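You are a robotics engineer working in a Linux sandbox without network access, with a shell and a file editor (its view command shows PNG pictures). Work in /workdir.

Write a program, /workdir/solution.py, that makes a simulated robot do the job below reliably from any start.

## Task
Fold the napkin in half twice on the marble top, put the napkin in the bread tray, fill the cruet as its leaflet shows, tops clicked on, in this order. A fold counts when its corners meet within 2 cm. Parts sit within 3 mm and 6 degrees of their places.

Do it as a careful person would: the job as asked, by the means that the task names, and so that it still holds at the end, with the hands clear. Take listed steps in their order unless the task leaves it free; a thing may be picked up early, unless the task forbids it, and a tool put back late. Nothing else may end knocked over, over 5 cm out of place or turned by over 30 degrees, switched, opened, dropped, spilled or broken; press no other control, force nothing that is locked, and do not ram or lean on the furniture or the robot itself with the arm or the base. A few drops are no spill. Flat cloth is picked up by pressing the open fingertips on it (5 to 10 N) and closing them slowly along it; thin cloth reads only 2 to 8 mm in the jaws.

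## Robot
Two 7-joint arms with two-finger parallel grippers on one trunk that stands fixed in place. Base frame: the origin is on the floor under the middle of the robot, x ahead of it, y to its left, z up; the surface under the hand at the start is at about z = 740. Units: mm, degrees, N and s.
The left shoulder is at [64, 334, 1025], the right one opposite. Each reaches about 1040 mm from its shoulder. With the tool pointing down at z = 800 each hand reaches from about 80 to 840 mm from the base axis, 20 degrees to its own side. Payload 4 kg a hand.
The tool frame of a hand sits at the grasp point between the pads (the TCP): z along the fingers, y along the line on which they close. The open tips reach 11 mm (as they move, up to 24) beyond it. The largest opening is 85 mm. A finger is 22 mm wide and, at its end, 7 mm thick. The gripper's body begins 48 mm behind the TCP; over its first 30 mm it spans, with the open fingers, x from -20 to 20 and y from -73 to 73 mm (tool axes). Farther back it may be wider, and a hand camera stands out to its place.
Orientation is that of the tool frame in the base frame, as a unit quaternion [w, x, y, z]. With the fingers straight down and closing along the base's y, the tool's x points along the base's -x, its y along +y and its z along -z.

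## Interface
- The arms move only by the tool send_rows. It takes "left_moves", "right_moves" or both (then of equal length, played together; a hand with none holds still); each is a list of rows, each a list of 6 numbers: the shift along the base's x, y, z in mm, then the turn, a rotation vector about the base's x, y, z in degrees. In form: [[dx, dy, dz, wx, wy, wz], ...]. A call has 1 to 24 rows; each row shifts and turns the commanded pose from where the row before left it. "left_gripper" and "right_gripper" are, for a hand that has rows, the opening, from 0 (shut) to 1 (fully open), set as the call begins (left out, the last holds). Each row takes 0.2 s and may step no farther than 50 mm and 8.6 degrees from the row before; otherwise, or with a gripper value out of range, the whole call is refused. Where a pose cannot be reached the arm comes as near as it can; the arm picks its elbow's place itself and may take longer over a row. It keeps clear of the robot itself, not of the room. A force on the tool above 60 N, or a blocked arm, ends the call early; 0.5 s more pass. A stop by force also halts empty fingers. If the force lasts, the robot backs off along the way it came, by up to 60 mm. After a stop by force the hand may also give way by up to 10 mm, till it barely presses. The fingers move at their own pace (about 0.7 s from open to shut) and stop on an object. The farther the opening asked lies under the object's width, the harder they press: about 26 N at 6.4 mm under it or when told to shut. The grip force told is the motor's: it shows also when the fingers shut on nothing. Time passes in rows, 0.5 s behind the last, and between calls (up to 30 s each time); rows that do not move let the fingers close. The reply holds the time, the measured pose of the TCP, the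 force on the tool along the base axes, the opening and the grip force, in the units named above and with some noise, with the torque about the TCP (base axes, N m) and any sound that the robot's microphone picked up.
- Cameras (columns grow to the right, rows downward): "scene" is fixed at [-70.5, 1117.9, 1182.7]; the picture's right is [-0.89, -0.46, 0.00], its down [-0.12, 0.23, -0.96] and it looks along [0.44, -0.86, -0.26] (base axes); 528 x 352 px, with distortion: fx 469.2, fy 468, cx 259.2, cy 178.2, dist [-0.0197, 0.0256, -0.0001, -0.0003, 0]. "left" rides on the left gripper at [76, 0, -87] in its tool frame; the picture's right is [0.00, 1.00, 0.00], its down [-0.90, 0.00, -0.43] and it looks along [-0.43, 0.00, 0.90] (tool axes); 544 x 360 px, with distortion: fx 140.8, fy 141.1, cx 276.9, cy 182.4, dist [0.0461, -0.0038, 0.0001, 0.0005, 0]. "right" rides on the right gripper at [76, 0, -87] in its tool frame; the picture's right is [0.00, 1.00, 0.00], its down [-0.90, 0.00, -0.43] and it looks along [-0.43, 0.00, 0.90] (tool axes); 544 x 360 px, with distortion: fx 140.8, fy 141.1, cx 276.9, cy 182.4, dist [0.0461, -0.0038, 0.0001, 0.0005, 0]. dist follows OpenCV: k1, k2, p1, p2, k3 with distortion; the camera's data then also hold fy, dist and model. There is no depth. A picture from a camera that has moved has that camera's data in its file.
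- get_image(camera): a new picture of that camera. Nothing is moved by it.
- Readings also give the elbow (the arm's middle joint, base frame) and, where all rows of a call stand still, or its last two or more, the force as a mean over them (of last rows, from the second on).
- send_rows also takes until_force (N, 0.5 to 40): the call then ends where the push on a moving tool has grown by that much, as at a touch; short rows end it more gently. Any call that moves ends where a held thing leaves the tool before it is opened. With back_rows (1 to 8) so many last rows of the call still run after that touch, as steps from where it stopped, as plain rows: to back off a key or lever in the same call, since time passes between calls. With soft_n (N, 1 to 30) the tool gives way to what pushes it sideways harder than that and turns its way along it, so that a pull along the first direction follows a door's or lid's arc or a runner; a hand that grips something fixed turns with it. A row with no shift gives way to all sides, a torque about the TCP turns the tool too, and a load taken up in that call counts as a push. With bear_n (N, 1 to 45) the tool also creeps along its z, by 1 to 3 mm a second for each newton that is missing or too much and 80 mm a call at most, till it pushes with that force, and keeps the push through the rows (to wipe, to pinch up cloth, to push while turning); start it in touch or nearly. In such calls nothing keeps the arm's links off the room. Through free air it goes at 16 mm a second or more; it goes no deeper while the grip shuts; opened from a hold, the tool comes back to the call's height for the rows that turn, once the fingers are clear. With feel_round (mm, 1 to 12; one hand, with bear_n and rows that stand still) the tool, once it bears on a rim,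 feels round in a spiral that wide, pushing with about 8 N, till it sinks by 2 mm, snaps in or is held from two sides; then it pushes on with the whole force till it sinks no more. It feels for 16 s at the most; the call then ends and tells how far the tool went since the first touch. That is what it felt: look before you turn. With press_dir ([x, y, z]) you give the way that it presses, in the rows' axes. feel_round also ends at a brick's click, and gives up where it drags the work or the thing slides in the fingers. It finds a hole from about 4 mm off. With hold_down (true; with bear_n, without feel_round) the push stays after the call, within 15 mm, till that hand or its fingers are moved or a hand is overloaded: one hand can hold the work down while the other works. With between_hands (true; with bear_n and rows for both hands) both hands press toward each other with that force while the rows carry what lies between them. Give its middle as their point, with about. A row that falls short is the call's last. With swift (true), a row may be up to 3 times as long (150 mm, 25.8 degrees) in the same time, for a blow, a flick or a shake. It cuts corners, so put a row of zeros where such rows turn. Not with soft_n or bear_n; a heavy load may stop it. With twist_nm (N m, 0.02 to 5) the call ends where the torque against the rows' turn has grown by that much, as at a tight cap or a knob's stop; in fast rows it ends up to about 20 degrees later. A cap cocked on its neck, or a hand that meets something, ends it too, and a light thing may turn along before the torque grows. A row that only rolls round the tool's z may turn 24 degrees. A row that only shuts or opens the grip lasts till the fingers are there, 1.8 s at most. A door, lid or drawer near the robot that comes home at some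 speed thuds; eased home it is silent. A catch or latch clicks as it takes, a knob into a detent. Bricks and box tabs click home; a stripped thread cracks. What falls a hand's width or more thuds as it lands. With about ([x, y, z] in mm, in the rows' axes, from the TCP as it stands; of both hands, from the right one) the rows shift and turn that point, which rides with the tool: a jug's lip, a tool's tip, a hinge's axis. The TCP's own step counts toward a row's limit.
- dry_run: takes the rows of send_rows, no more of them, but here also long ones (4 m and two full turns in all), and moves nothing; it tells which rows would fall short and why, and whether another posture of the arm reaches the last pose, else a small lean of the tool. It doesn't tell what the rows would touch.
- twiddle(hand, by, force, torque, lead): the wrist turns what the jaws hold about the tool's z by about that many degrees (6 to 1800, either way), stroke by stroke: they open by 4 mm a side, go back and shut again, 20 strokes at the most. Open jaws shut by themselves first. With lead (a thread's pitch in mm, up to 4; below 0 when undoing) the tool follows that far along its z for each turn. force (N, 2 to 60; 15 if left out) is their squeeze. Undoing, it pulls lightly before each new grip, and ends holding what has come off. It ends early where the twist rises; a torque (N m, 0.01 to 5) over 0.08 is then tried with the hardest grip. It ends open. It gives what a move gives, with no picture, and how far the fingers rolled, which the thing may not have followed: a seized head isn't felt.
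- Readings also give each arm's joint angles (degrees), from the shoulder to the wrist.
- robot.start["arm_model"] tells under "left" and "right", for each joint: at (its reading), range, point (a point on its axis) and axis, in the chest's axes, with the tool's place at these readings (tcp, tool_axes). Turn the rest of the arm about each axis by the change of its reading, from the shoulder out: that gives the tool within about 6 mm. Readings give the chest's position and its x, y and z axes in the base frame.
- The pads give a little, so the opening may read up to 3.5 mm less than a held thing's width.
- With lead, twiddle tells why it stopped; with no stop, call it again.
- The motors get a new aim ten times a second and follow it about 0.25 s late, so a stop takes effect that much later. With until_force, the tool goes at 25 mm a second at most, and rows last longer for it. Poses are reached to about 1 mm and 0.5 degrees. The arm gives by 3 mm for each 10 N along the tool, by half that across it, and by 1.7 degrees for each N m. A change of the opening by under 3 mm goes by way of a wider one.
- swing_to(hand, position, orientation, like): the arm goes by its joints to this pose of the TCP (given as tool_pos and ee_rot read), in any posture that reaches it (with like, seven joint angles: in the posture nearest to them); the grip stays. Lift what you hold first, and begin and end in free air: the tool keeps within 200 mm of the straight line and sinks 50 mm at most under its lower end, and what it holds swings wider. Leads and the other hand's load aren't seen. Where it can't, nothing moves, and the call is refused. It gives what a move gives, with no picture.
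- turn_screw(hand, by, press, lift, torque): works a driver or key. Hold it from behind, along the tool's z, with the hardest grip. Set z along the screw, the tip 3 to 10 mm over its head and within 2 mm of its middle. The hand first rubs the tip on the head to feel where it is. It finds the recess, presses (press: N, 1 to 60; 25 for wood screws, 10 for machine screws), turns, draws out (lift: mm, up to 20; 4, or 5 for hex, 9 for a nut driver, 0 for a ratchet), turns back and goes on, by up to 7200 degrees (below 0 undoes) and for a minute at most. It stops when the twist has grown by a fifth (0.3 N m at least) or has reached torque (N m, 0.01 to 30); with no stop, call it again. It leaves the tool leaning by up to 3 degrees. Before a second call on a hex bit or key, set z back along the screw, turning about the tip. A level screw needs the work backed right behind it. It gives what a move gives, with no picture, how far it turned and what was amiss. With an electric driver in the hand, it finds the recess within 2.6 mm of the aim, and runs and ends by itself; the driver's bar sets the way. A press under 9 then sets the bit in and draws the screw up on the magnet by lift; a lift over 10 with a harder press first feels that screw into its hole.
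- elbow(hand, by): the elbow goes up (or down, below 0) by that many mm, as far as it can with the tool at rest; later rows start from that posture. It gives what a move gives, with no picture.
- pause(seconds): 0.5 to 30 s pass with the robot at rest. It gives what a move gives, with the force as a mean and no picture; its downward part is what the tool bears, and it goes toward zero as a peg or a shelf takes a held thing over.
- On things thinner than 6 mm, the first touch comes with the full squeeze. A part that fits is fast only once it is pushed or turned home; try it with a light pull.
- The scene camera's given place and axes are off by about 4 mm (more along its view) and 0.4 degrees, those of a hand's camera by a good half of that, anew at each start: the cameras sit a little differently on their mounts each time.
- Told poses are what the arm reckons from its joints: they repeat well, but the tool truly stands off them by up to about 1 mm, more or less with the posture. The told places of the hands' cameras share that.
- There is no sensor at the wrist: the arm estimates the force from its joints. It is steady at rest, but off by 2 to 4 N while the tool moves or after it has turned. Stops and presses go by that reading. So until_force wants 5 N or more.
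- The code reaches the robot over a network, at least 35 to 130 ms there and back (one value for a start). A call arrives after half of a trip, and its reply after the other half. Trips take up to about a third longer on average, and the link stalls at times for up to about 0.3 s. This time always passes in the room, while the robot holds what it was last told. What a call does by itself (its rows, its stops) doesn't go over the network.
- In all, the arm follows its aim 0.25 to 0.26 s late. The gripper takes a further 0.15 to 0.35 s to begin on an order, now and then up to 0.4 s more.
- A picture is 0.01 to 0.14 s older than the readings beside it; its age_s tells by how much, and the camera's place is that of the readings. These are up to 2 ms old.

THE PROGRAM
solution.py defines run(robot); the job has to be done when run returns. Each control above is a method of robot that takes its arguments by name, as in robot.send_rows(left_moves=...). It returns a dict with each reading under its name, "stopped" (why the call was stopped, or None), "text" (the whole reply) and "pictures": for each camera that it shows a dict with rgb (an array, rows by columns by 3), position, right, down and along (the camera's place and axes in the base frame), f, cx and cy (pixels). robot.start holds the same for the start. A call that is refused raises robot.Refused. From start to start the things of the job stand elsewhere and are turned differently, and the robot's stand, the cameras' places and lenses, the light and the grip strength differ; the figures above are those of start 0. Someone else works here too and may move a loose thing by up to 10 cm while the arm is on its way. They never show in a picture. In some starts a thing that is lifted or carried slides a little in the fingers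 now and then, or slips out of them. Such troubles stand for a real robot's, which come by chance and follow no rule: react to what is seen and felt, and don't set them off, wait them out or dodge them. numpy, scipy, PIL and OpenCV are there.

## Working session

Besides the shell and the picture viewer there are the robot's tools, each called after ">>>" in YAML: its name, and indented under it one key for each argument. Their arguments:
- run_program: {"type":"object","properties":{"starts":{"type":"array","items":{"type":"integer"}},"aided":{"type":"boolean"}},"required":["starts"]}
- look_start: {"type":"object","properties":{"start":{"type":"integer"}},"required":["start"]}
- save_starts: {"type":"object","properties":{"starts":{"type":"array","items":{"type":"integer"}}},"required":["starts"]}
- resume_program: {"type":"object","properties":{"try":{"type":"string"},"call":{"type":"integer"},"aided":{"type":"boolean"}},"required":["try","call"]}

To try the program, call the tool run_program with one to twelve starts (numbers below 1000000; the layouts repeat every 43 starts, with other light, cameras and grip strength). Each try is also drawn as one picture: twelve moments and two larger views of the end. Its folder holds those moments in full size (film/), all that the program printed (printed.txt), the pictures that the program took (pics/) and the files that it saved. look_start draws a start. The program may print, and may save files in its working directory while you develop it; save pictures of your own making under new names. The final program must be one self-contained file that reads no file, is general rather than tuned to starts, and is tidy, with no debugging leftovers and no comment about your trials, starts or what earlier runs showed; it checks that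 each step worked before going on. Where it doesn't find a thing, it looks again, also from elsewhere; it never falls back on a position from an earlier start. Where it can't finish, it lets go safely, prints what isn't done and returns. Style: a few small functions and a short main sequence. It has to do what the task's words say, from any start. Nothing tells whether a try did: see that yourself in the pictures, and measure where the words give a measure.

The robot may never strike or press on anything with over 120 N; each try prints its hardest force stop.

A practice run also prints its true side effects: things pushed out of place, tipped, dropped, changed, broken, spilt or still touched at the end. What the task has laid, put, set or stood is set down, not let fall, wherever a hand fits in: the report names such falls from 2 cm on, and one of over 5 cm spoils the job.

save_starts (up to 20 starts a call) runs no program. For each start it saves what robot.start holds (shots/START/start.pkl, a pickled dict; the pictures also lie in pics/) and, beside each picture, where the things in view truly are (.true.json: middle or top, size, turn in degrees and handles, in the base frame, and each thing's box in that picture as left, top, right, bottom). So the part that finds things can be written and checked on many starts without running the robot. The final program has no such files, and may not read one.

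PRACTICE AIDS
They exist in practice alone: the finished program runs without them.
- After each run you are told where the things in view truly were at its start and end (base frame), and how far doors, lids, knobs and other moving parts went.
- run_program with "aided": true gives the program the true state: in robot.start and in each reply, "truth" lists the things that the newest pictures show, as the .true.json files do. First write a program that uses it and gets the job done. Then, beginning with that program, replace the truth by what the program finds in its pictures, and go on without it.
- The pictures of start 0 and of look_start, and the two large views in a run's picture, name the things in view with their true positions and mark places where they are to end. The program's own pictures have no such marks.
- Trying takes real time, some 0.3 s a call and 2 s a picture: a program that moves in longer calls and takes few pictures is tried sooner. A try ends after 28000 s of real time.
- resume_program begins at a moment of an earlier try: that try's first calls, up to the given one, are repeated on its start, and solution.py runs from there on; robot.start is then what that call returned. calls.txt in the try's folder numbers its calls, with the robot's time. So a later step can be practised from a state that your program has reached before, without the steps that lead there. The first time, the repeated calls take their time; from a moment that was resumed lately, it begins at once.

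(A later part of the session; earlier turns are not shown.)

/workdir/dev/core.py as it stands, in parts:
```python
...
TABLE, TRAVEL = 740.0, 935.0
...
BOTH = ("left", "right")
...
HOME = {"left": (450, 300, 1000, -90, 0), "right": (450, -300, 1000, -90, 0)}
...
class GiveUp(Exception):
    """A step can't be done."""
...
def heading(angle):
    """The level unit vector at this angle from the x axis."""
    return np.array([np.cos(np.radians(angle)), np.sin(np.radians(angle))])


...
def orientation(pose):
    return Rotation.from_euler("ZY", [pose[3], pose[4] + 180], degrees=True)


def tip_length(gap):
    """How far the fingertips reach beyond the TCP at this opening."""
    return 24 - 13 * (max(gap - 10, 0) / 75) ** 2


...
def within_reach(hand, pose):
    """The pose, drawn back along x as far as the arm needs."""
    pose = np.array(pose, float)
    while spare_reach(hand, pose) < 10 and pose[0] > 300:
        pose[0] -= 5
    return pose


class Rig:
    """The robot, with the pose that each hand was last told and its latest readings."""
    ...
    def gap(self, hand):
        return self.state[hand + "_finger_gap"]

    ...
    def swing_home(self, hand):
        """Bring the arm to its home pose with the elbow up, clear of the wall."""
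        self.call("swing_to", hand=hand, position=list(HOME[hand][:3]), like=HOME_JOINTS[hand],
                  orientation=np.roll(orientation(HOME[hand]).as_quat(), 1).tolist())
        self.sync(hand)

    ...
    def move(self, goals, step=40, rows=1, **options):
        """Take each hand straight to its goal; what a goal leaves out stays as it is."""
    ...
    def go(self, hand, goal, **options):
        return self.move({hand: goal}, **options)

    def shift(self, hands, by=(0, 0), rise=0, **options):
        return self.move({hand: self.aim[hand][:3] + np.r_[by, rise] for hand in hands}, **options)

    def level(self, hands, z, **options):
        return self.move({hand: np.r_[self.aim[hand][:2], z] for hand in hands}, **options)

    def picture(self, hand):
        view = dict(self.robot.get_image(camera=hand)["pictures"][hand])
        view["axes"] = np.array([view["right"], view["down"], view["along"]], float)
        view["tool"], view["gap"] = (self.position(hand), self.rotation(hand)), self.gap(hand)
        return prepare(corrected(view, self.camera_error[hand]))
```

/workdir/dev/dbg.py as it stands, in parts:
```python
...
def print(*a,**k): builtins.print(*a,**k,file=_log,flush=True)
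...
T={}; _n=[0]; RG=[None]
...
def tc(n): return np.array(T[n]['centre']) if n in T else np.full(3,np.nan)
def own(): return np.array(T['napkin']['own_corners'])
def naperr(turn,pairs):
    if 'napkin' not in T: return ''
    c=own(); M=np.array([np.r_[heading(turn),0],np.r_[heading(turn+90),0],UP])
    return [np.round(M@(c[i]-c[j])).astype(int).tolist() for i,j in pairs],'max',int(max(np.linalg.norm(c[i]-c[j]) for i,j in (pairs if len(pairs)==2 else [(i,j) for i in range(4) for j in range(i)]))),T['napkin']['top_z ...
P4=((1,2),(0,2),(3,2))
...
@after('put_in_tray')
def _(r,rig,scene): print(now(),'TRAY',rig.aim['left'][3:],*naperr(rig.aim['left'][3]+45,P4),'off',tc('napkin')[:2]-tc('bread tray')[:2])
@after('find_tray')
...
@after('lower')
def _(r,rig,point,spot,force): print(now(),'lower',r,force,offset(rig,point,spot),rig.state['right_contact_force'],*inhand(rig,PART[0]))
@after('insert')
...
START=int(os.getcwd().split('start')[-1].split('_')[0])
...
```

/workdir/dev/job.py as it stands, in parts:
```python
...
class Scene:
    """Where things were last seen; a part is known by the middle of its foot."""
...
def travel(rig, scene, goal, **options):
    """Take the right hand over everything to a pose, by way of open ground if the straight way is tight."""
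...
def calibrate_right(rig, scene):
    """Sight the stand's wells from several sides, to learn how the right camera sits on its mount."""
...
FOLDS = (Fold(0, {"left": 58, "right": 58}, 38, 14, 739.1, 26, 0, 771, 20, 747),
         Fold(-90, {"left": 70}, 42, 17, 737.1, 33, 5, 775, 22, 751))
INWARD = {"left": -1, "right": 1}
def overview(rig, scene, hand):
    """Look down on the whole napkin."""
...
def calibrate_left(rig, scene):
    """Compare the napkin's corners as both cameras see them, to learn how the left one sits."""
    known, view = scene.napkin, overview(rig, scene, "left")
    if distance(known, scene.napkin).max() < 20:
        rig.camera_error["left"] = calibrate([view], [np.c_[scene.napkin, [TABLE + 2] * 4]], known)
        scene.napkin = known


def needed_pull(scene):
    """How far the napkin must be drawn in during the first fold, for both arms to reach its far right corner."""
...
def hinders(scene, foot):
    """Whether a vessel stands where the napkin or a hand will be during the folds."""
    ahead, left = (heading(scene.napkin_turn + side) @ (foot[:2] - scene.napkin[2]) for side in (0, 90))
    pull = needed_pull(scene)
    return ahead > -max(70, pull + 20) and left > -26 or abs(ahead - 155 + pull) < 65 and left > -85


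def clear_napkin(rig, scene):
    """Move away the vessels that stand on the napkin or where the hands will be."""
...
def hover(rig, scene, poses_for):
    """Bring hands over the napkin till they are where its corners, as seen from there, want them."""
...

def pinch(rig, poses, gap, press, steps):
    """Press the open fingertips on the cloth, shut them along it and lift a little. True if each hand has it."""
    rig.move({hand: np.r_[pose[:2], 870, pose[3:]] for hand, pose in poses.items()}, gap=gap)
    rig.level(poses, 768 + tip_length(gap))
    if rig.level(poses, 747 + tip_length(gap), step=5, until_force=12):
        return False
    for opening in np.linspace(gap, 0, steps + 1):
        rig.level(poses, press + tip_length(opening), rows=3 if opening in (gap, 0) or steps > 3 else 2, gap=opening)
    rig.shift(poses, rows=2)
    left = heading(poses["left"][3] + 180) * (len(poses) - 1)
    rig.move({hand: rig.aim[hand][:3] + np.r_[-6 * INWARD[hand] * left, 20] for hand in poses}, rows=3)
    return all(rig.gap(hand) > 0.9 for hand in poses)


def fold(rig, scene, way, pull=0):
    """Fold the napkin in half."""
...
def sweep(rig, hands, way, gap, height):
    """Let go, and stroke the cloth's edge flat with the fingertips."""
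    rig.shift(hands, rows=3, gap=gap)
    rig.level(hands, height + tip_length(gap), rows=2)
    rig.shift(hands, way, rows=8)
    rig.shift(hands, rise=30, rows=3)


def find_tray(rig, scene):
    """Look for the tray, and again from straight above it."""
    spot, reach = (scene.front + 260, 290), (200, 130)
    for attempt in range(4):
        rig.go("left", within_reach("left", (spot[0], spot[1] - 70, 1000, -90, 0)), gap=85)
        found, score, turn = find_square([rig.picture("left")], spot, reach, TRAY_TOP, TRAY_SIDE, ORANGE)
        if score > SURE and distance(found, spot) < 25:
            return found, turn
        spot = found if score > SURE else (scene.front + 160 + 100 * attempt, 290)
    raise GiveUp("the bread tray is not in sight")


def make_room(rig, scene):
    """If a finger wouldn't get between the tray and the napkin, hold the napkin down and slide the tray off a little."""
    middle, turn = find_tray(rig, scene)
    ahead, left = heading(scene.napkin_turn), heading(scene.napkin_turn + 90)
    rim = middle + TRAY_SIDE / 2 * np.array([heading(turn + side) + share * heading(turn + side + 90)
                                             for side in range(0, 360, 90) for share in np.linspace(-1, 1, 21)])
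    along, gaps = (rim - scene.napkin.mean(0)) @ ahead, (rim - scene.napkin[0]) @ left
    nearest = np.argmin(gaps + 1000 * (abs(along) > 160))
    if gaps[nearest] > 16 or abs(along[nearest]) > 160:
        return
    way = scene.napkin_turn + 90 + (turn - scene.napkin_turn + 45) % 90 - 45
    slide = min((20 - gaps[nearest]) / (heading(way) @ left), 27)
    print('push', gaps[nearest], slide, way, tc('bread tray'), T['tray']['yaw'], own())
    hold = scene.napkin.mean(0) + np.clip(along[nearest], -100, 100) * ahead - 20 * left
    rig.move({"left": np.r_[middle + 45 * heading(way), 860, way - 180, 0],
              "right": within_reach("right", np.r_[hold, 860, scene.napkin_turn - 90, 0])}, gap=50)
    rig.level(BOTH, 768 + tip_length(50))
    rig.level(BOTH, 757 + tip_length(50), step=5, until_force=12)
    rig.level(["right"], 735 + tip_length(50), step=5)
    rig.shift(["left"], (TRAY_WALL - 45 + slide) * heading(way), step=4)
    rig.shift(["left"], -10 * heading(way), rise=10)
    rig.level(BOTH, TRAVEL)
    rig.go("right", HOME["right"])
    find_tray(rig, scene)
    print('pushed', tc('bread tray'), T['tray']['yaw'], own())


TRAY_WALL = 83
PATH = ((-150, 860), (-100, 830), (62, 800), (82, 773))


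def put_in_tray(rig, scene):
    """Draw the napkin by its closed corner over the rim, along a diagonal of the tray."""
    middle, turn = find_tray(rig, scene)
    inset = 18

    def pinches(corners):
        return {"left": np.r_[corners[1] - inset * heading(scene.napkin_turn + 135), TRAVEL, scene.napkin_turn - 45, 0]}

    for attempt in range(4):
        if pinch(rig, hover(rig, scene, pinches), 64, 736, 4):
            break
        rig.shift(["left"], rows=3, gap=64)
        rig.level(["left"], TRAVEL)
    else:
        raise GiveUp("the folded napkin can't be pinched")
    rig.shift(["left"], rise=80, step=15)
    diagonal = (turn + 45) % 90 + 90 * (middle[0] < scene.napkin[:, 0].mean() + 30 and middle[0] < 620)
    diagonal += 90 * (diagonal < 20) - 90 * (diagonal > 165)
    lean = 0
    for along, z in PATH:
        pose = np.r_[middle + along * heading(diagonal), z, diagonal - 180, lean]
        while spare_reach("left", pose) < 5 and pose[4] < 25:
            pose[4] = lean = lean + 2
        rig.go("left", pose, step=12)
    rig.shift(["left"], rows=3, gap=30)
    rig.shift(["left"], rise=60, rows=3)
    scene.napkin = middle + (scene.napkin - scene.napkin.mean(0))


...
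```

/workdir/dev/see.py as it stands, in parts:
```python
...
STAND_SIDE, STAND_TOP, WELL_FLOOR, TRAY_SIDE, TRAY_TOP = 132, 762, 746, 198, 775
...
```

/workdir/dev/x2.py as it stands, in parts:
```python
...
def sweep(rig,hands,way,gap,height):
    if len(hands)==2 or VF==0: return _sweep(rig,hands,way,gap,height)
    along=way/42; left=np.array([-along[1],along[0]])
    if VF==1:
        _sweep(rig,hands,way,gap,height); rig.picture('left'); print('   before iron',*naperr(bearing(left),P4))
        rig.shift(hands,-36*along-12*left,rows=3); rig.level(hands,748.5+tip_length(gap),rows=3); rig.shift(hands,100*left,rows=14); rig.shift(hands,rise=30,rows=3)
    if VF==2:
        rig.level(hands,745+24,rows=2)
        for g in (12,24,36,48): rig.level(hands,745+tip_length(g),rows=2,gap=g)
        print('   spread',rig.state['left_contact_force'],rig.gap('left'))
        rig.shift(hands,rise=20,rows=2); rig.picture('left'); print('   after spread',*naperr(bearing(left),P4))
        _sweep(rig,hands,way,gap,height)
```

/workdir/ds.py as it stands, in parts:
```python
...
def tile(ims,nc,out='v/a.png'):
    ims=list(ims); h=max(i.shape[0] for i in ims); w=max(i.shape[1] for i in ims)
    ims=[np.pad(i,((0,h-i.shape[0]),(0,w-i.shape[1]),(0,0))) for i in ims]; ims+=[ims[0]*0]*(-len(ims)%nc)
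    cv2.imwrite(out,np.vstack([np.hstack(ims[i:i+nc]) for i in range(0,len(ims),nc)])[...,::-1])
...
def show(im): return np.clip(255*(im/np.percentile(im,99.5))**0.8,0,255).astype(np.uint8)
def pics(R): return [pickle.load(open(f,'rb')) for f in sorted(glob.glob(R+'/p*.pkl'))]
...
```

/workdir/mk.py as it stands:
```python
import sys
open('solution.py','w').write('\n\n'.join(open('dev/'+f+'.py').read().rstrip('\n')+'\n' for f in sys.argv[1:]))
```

View /workdir/v/a.png

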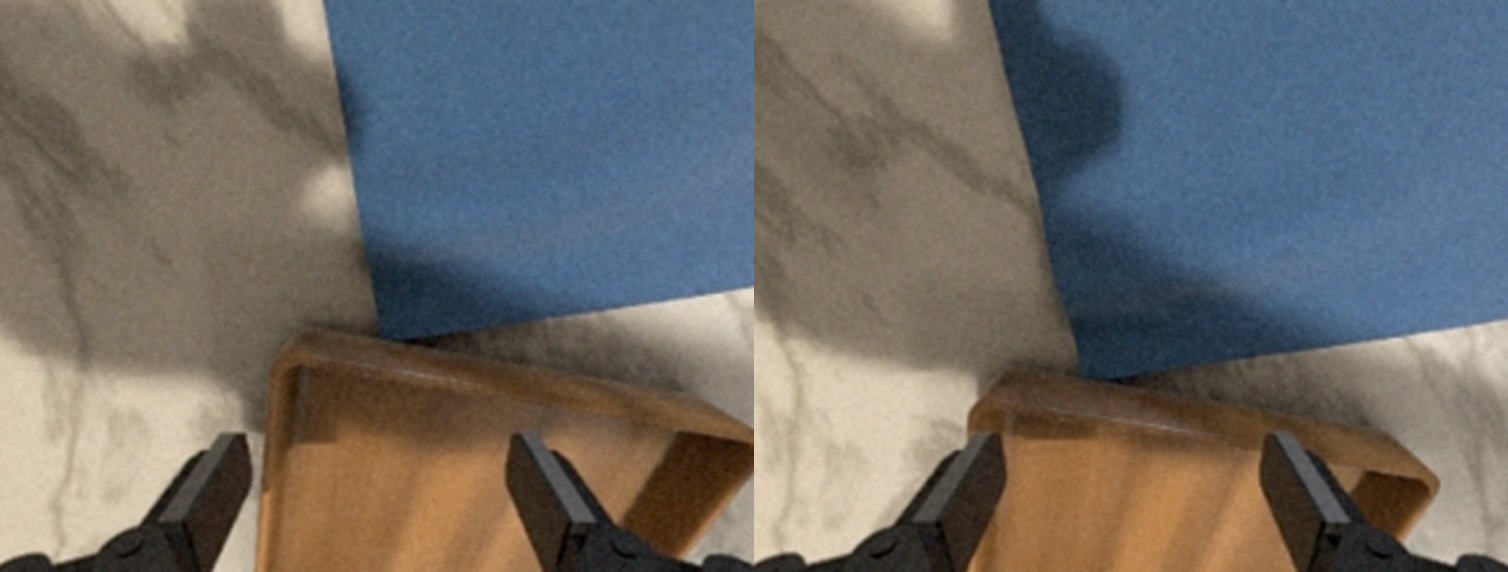

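```bash
cd /workdir; python3 - <<'E'
s=open('dev/job.py').read()
s=s.replace('''    left = heading(poses["left"][3] + 180) * (len(poses) - 1)
    rig.move({hand: rig.aim[hand][:3] + np.r_[-6 * INWARD[hand] * left, 20] for hand in poses}, rows=3)
''','''    apart = 6 * (len(poses) - 1)
    rig.move({hand: rig.aim[hand][:3] + np.r_[apart * INWARD[hand] * heading(pose[3]), 20]
              for hand, pose in poses.items()}, rows=3)
''')
open('dev/job.py','w').write(s)
E
cat > dev/x4.py <<'E'
def run(robot):
    rig = Rig(robot)
    for hand in BOTH:
        rig.swing_home(hand)
    def rep(n): rig.picture('left'); print(n, tc('bread tray'), T['tray']['yaw'], own().ravel(), rig.state['left_contact_force'], rig.state['right_contact_force'], rig.gap('right'))
    way=80; middle=np.array([675,303.])
    rig.move({"left": np.r_[middle + 45 * heading(way), 860, way - 180, 0]}, gap=50)
    rig.level(['left'], 757 + tip_length(50), step=10)
    rig.shift(["left"], 58 * heading(way), step=4); rep('c')
    print(pinch(rig,{'right':np.r_[660,50,0,-81,0]},38,739.1,3)); rep('p')
    for i in range(8):
        rig.shift(["right"], -8 * heading(way), step=3); rep('d')
    rig.shift(['right'],rows=3,gap=38)
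    rig.shift(["left"], -10 * heading(way), rise=10)
    rig.level(BOTH, TRAVEL); rig.go('right',HOME['right']); rig.go('left',(600,-30,980,-90,0)); rep('e')
E
python3 mk.py core see job dbg x4
```

```text
(no output)
```

>>> run_program:
  starts: [11]
  aided: true

```text
start 11: the program ran to its end; ended at 73 s after 38 calls; force stops 0; side effects: none; picture: runs/030_start11/film.png
truly, at the start (base frame, mm): napkin middle [590.0, 31.0, 741.0], its own corners [[420.0, 146.0, 741.0], [468.0, -133.0, 741.0], [762.0, -90.0, 741.0], [714.0, 194.0, 745.0]], 99% lying open; marble top top [643.0, -15.0, 740.0], turned -90.0 degrees; tray top [675.0, 303.0, 745.0], turned -101.0 degrees; cruet stand middle [631.0, -387.0, 751.0], turned -13.0 degrees; oil bottle middle [690.0, -260.0, 791.0], turned -57.0 degrees; salt shaker middle [422.0, -225.0, 775.0], turned 70.0 degrees; chilli pot middle [650.0, -178.0, 767.0], turned 164.0 degrees; cheese pot middle [430.0, -368.0, 767.0], turned -114.0 degrees; bottle cap middle [344.0, -261.0, 748.0], turned 121.0 degrees; shaker top middle [455.0, -304.0, 749.0], turned 90.0 degrees; chilli pot lid middle [368.0, -448.0, 747.0], turned 22.0 degrees; cheese pot lid middle [561.0, -230.0, 747.0], turned 157.0 degrees; bread tray middle [675.0, 303.0, 757.0], turned -101.0 degrees
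truly, at the end (base frame, mm): napkin middle [611.0, 19.0, 745.0], its own corners [[493.0, 170.0, 741.0], [491.0, -125.0, 741.0], [768.0, -72.0, 741.0], [694.0, 148.0, 741.0]], 75% lying open; marble top top [643.0, -15.0, 740.0], turned -90.0 degrees; tray top [672.0, 326.0, 745.0], turned -105.0 degrees; cruet stand middle [631.0, -387.0, 751.0], turned -13.0 degrees; oil bottle middle [690.0, -260.0, 791.0], turned -57.0 degrees; salt shaker middle [422.0, -225.0, 775.0], turned 70.0 degrees; chilli pot middle [650.0, -178.0, 767.0], turned 164.0 degrees; cheese pot middle [430.0, -368.0, 767.0], turned -114.0 degrees; bottle cap middle [344.0, -261.0, 748.0], turned 121.0 degrees; shaker top middle [455.0, -304.0, 749.0], turned 90.0 degrees; chilli pot lid middle [368.0, -448.0, 747.0], turned 22.0 degrees; cheese pot lid middle [561.0, -230.0, 747.0], turned 157.0 degrees; cruet leaflet middle [859.0, -200.0, 873.0], turned -91.0 degrees; bread tray middle [672.0, 326.0, 757.0], turned -105.0 degrees
truly, parts that move: mailer right inner wall turns from 90 (shut) to 0 (open) degrees: 0 at the start, 0 to 0 on the way, 0 at the end; mailer right lid wing turns from 90 (shut) to 0 (open) degrees: 0 at the start, 0 to 0 on the way, 0 at the end
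```

```bash
cd /workdir; cat runs/030_start11/log.txt; python3 - <<'E'
from ds import *
L=pics('runs/030_start11')
tile([show(L[k][0]['rgb']) for k in (-1,)],1)
E
```

```text
c [679. 322. 757.] -100.0 [ 428.  163.  741.  477. -127.  741.  767.  -82.  741.  720.  213.  745.] [2.2, 0.2, -0.9] [-3.4, 1.6, -1.5] 85.1
 51 p01 pinch True [2.1]
True
p [679. 322. 757.] -100.0 [ 449.  167.  741.  498. -121.  741.  767.  -72.  741.  720.  213.  745.] [1.2, 1.0, -4.2] [-1.8, 0.2, -1.4] 2.1
d [679. 321. 757.] -100.0 [ 454.  170.  741.  496. -123.  741.  767.  -72.  741.  720.  213.  745.] [1.6, 1.2, -2.2] [-2.2, 1.3, 0.0] 2.1
d [678. 321. 757.] -101.0 [ 460.  172.  741.  494. -124.  741.  767.  -72.  741.  717.  212.  745.] [1.8, -0.9, -3.3] [-0.3, 3.4, -0.7] 2.1
d [672. 324. 757.] -104.0 [ 465.  173.  741.  494. -124.  741.  768.  -72.  741.  704.  212.  745.] [0.1, -1.7, -3.9] [-0.5, 4.3, -0.1] 2.1
d [672. 326. 757.] -105.0 [ 471.  173.  741.  494. -124.  741.  768.  -72.  741.  688.  181.  741.] [-0.2, 1.1, -3.7] [-2.1, -0.2, -0.3] 2.1
d [672. 326. 757.] -105.0 [ 476.  173.  741.  494. -124.  741.  768.  -72.  741.  688.  173.  741.] [0.0, 0.4, -1.8] [-1.7, -0.4, -0.1] 2.1
d [672. 326. 757.] -105.0 [ 481.  172.  741.  493. -124.  741.  768.  -72.  741.  690.  164.  741.] [-0.5, 0.8, -2.5] [-1.2, 0.0, 0.6] 2.1
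d [672. 326. 757.] -105.0 [ 487.  171.  741.  492. -124.  741.  768.  -72.  741.  692.  155.  741.] [-0.2, 0.3, -2.2] [-1.0, 0.3, -0.6] 2.1
d [672. 326. 757.] -105.0 [ 493.  170.  741.  491. -125.  741.  768.  -72.  741.  694.  146.  741.] [0.0, 0.7, -2.3] [-0.9, 0.4, -0.5] 2.1
e [672. 326. 757.] -105.0 [ 493.  170.  741.  491. -125.  741.  768.  -72.  741.  694.  148.  741.] [1.7, 2.2, -2.7] [-0.2, -1.1, -1.6] 38.0
```

View /workdir/v/a.png

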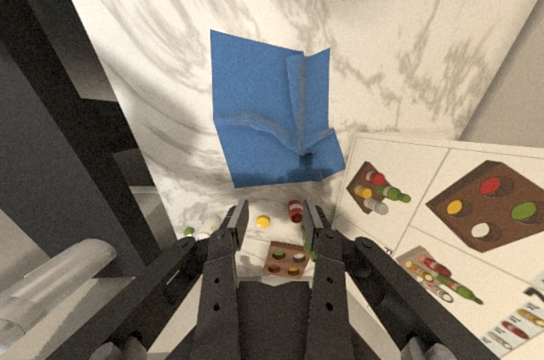

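```bash
cd /workdir; python3 - <<'E'
s=open('dev/x4.py').read()
s=s.replace("np.r_[660,50,0,-81,0]","np.r_[722,-75,0,-171,0]").replace("-8 * heading(way), step=3","-7 * heading(99), step=3").replace("gap=38)\n","gap=20)\n")
s=s.replace("    print(pinch","    rig.go('right',(722,-75,935,-171,0))\n    print(pinch")
open('dev/x4.py','w').write(s)
E
python3 mk.py core see job dbg x4
```

```text
(no output)
```

>>> run_program:
  starts: [11]
  aided: true

```text
start 11: the program ran to its end; ended at 72 s after 39 calls; force stops 0; side effects: none; picture: runs/031_start11/film.png
truly, at the start (base frame, mm): napkin middle [590.0, 31.0, 741.0], its own corners [[420.0, 146.0, 741.0], [468.0, -133.0, 741.0], [762.0, -90.0, 741.0], [714.0, 194.0, 745.0]], 99% lying open; marble top top [643.0, -15.0, 740.0], turned -90.0 degrees; tray top [675.0, 303.0, 745.0], turned -101.0 degrees; cruet stand middle [631.0, -387.0, 751.0], turned -13.0 degrees; oil bottle middle [690.0, -260.0, 791.0], turned -57.0 degrees; salt shaker middle [422.0, -225.0, 775.0], turned 70.0 degrees; chilli pot middle [650.0, -178.0, 767.0], turned 164.0 degrees; cheese pot middle [430.0, -368.0, 767.0], turned -114.0 degrees; bottle cap middle [344.0, -261.0, 748.0], turned 121.0 degrees; shaker top middle [455.0, -304.0, 749.0], turned 90.0 degrees; chilli pot lid middle [368.0, -448.0, 747.0], turned 22.0 degrees; cheese pot lid middle [561.0, -230.0, 747.0], turned 157.0 degrees; bread tray middle [675.0, 303.0, 757.0], turned -101.0 degrees
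truly, at the end (base frame, mm): napkin middle [625.0, -12.0, 741.0], its own corners [[480.0, 136.0, 741.0], [482.0, -161.0, 741.0], [768.0, -154.0, 755.0], [775.0, 134.0, 742.0]], 100% lying open; marble top top [643.0, -15.0, 740.0], turned -90.0 degrees; tray top [679.0, 321.0, 745.0], turned -100.0 degrees; cruet stand middle [631.0, -387.0, 751.0], turned -13.0 degrees; oil bottle middle [690.0, -260.0, 791.0], turned -57.0 degrees; salt shaker middle [422.0, -225.0, 775.0], turned 70.0 degrees; chilli pot middle [650.0, -178.0, 767.0], turned 164.0 degrees; cheese pot middle [430.0, -368.0, 767.0], turned -114.0 degrees; bottle cap middle [344.0, -261.0, 748.0], turned 121.0 degrees; shaker top middle [455.0, -304.0, 749.0], turned 90.0 degrees; chilli pot lid middle [368.0, -448.0, 747.0], turned 22.0 degrees; cheese pot lid middle [561.0, -230.0, 747.0], turned 157.0 degrees; cruet leaflet middle [859.0, -200.0, 873.0], turned -91.0 degrees; bread tray middle [679.0, 321.0, 757.0], turned -100.0 degrees
truly, parts that move: mailer right inner wall turns from 90 (shut) to 0 (open) degrees: 0 at the start, 0 to 0 on the way, 0 at the end; mailer right lid wing turns from 90 (shut) to 0 (open) degrees: 0 at the start, 0 to 0 on the way, 0 at the end
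```

```bash
cd /workdir; cat runs/031_start11/log.txt; python3 - <<'E'
from ds import *
L=pics('runs/031_start11')
tile([show(L[k][0]['rgb']) for k in (-1,)],1)
E
```

```text
c [679. 321. 757.] -100.0 [ 428.  163.  741.  476. -127.  741.  766.  -83.  741.  720.  212.  745.] [-0.5, -0.7, -2.3] [-3.3, 1.1, -1.6] 85.1
 50 p01 pinch True [2.1]
True
p [679. 321. 757.] -100.0 [ 441.  161.  741.  478. -135.  741.  761.  -76.  766.  734.  194.  742.] [0.4, 0.6, -3.6] [-0.4, -1.3, -0.1] 2.1
d [679. 321. 757.] -100.0 [ 445.  159.  741.  479. -137.  741.  762.  -82.  766.  739.  188.  742.] [0.9, 1.1, -3.0] [-0.4, -1.3, -0.2] 2.1
d [679. 321. 757.] -100.0 [ 450.  156.  741.  480. -140.  741.  764.  -89.  766.  745.  181.  742.] [1.1, 1.0, -1.9] [-1.3, -0.3, 1.7] 2.1
d [679. 321. 757.] -100.0 [ 456.  153.  741.  480. -143.  741.  765.  -96.  766.  751.  173.  742.] [1.5, 0.8, -2.4] [-0.3, 0.4, 1.7] 2.1
d [679. 321. 757.] -100.0 [ 460.  151.  741.  480. -146.  741.  766. -103.  767.  756.  166.  742.] [1.1, 0.5, -2.5] [-0.6, -1.1, 1.8] 2.1
d [679. 321. 757.] -100.0 [ 466.  147.  741.  481. -151.  741.  766. -112.  767.  761.  157.  742.] [0.8, 0.9, -1.8] [0.2, -1.2, 0.1] 2.1
d [679. 321. 757.] -100.0 [ 471.  144.  741.  481. -154.  741.  767. -119.  767.  766.  149.  742.] [-0.4, 1.0, -1.8] [-0.4, 0.5, 1.1] 2.1
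d [679. 321. 757.] -100.0 [ 475.  140.  741.  483. -158.  741.  769. -126.  767.  771.  142.  742.] [-0.1, 0.9, -2.1] [0.8, 0.3, 1.5] 2.1
d [679. 321. 757.] -100.0 [ 480.  136.  741.  483. -161.  741.  769. -132.  767.  775.  134.  742.] [0.8, 0.2, -2.1] [-1.0, -2.0, -0.2] 2.1
e [679. 321. 757.] -100.0 [ 480.  136.  741.  482. -161.  741.  768. -154.  755.  775.  134.  742.] [1.3, 2.7, -2.1] [0.3, -1.8, 1.1] 19.9
```

View /workdir/v/a.png

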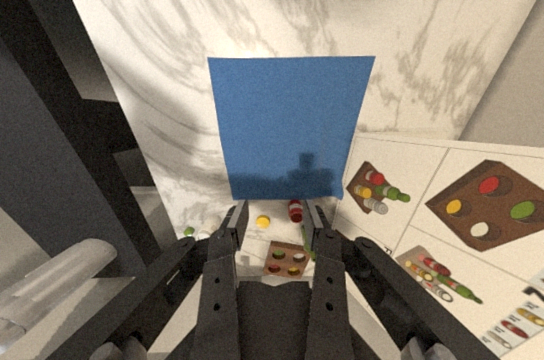

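```bash
cd /workdir; python3 - <<'E'
s=open('dev/job.py').read()
def rep(a,b):
    global s
    assert s.count(a)==1,(s.count(a),a); s=s.replace(a,b)
a=s.index('def make_room'); b=s.index('TRAY_WALL = 83')
s=s[:a]+'''def tray_gap(scene, middle, turn):
    """The least distance of the tray from the napkin's left edge."""
    rim = middle + TRAY_SIDE / 2 * np.array([heading(turn + side) + share * heading(turn + side + 90)
                                             for side in range(0, 360, 90) for share in np.linspace(-1, 1, 21)])
    beside = rim[abs((rim - scene.napkin.mean(0)) @ heading(scene.napkin_turn)) < 160]
    return np.min((beside - scene.napkin[0]) @ heading(scene.napkin_turn + 90), initial=100)


def tug(rig, scene):
    """Draw the napkin a little to the right, by the far end of its right edge."""
    ahead, left = heading(scene.napkin_turn), heading(scene.napkin_turn + 90)
    pose = within_reach("right", np.r_[scene.napkin[3] - 45 * ahead + 14 * left, TRAVEL, scene.napkin_turn - 180, 0])
    rig.go("right", pose)
    if pinch(rig, {"right": pose}, 38, 739.1, 3):
        rig.shift(["right"], -20 * left, step=3)
    rig.shift(["right"], rows=3, gap=20)
    rig.level(["right"], TRAVEL)
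    rig.go("right", HOME["right"])


def make_room(rig, scene):
    """Slide the tray a little aside if no finger fits between it and the napkin; if that clings, tug it free."""
    for attempt in range(3):
        middle, turn = find_tray(rig, scene)
        gap = tray_gap(scene, middle, turn)
        print('gap', gap, tc('bread tray'), T['tray']['yaw'], own().ravel())
        if gap > (8 if attempt else 16):
            return
        way = scene.napkin_turn + 90 + (turn - scene.napkin_turn + 45) % 90 - 45
        slide = 0 if attempt else min((20 - gap) / (heading(way) @ heading(scene.napkin_turn + 90)), 25)
        rig.go("left", np.r_[middle + 45 * heading(way), 860, way - 180, 0], gap=50)
        if not rig.level(["left"], 757 + tip_length(50), step=10, until_force=15):
            rig.shift(["left"], (TRAY_WALL - 45 + slide) * heading(way), step=4)
            if attempt:
                tug(rig, scene)
            rig.shift(["left"], -10 * heading(way), rise=10)
        rig.level(["left"], TRAVEL)
        overview(rig, scene, "left")
    raise GiveUp("the napkin is caught on the tray")


'''+s[b:]
rep("or abs(ahead - 155 + pull) < 65 and left > -85","or ahead > 90 - pull and left > -85")
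rep('''        make_room(rig, scene)
        overview(rig, scene, "left")
''','''        make_room(rig, scene)
        clear_napkin(rig, scene)
''')
rep('''def pinch(rig, poses, gap, press, steps):''','''def pinch(rig, poses, gap, press, steps, still=0):''')
rep('''        rig.level(poses, press + tip_length(opening), rows=3 if opening in (gap, 0) or steps > 3 else 2, gap=opening)
''','''        rig.move({hand: np.r_[pose[:2] + still * (gap - opening) / 2 * heading(pose[3] + 90), press + tip_length(opening)]
                  for hand, pose in poses.items()}, rows=3 if opening in (gap, 0) or steps > 3 else 2, gap=opening)
''')
rep("    inset = 18\n","    inset, gap, still, steps, end = GRIP\n")
rep("hover(rig, scene, pinches), 64, 736, 4)","hover(rig, scene, pinches), gap, 736, steps, still)")
rep("rows=3, gap=64)","rows=3, gap=gap)")
rep("pose = np.r_[middle + along * heading(diagonal)","pose = np.r_[middle + (along + (end - 82) * (along > 0)) * heading(diagonal)")
rep("TRAY_WALL = 83\n","TRAY_WALL = 83\nGRIP = (18, 64, 0, 4, 82)\n")
open('dev/job.py','w').write(s)
E
python3 - <<'E'
from ds import *
t=0; yaw=t-45
print('inward',-heading(t+135),'tool y',orientation((0,0,0,yaw,0)).apply([0,1,0]),heading(yaw+90))
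E
```

```text
inward [ 0.7 -0.7] tool y [ 0.7  0.7 -0. ] [0.7 0.7]
```

```bash
cd /workdir; python3 - <<'E'
s=open('dev/job.py').read()
def rep(a,b):
    global s
    assert s.count(a)==1,(s.count(a),a); s=s.replace(a,b)
rep("TRAVEL, scene.napkin_turn - 45, 0]}","TRAVEL, scene.napkin_turn - 45 - 90 * still, 0]}")
rep("z, diagonal - 180, lean]","z, diagonal - 180 - 90 * still, lean]")
rep("< 5 and pose[4] < 25:","< 5 and pose[4] < 25 and not still:")
open('dev/job.py','w').write(s)
s=open('dev/dbg.py').read()
rep("naperr(rig.aim['left'][3]+45,P4)","naperr(rig.aim['left'][3]+45+90*GRIP[2],P4)")
open('dev/dbg.py','w').write(s)
E
cat > dev/x3.py <<'E'
GRIP=[(18,64,0,4,82),(15,60,1,4,68),(11,46,1,3,74)][START//43%3]
def run(robot):
    rig = Rig(robot)
    try:
        for hand in BOTH:
            rig.swing_home(hand)
        scene = Scene(rig)
        calibrate_right(rig, scene)
        travel(rig, scene, HOME["right"])
        overview(rig, scene, "right")
        rig.go("right", HOME["right"])
        calibrate_left(rig, scene)
        make_room(rig, scene)
        rig.go("left", (rig.aim["left"][0], scene.napkin[1, 1]))
        for way, pull in zip(FOLDS, (needed_pull(scene), 0)):
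            fold(rig, scene, way, pull)
            rig.go("right", HOME["right"])
            overview(rig, scene, "left")
        put_in_tray(rig, scene)
        overview(rig, scene, "left")
    except GiveUp as reason:
        print("Not done:", reason)
E
python3 mk.py core see job dbg x3
```

```text
(no output)
```

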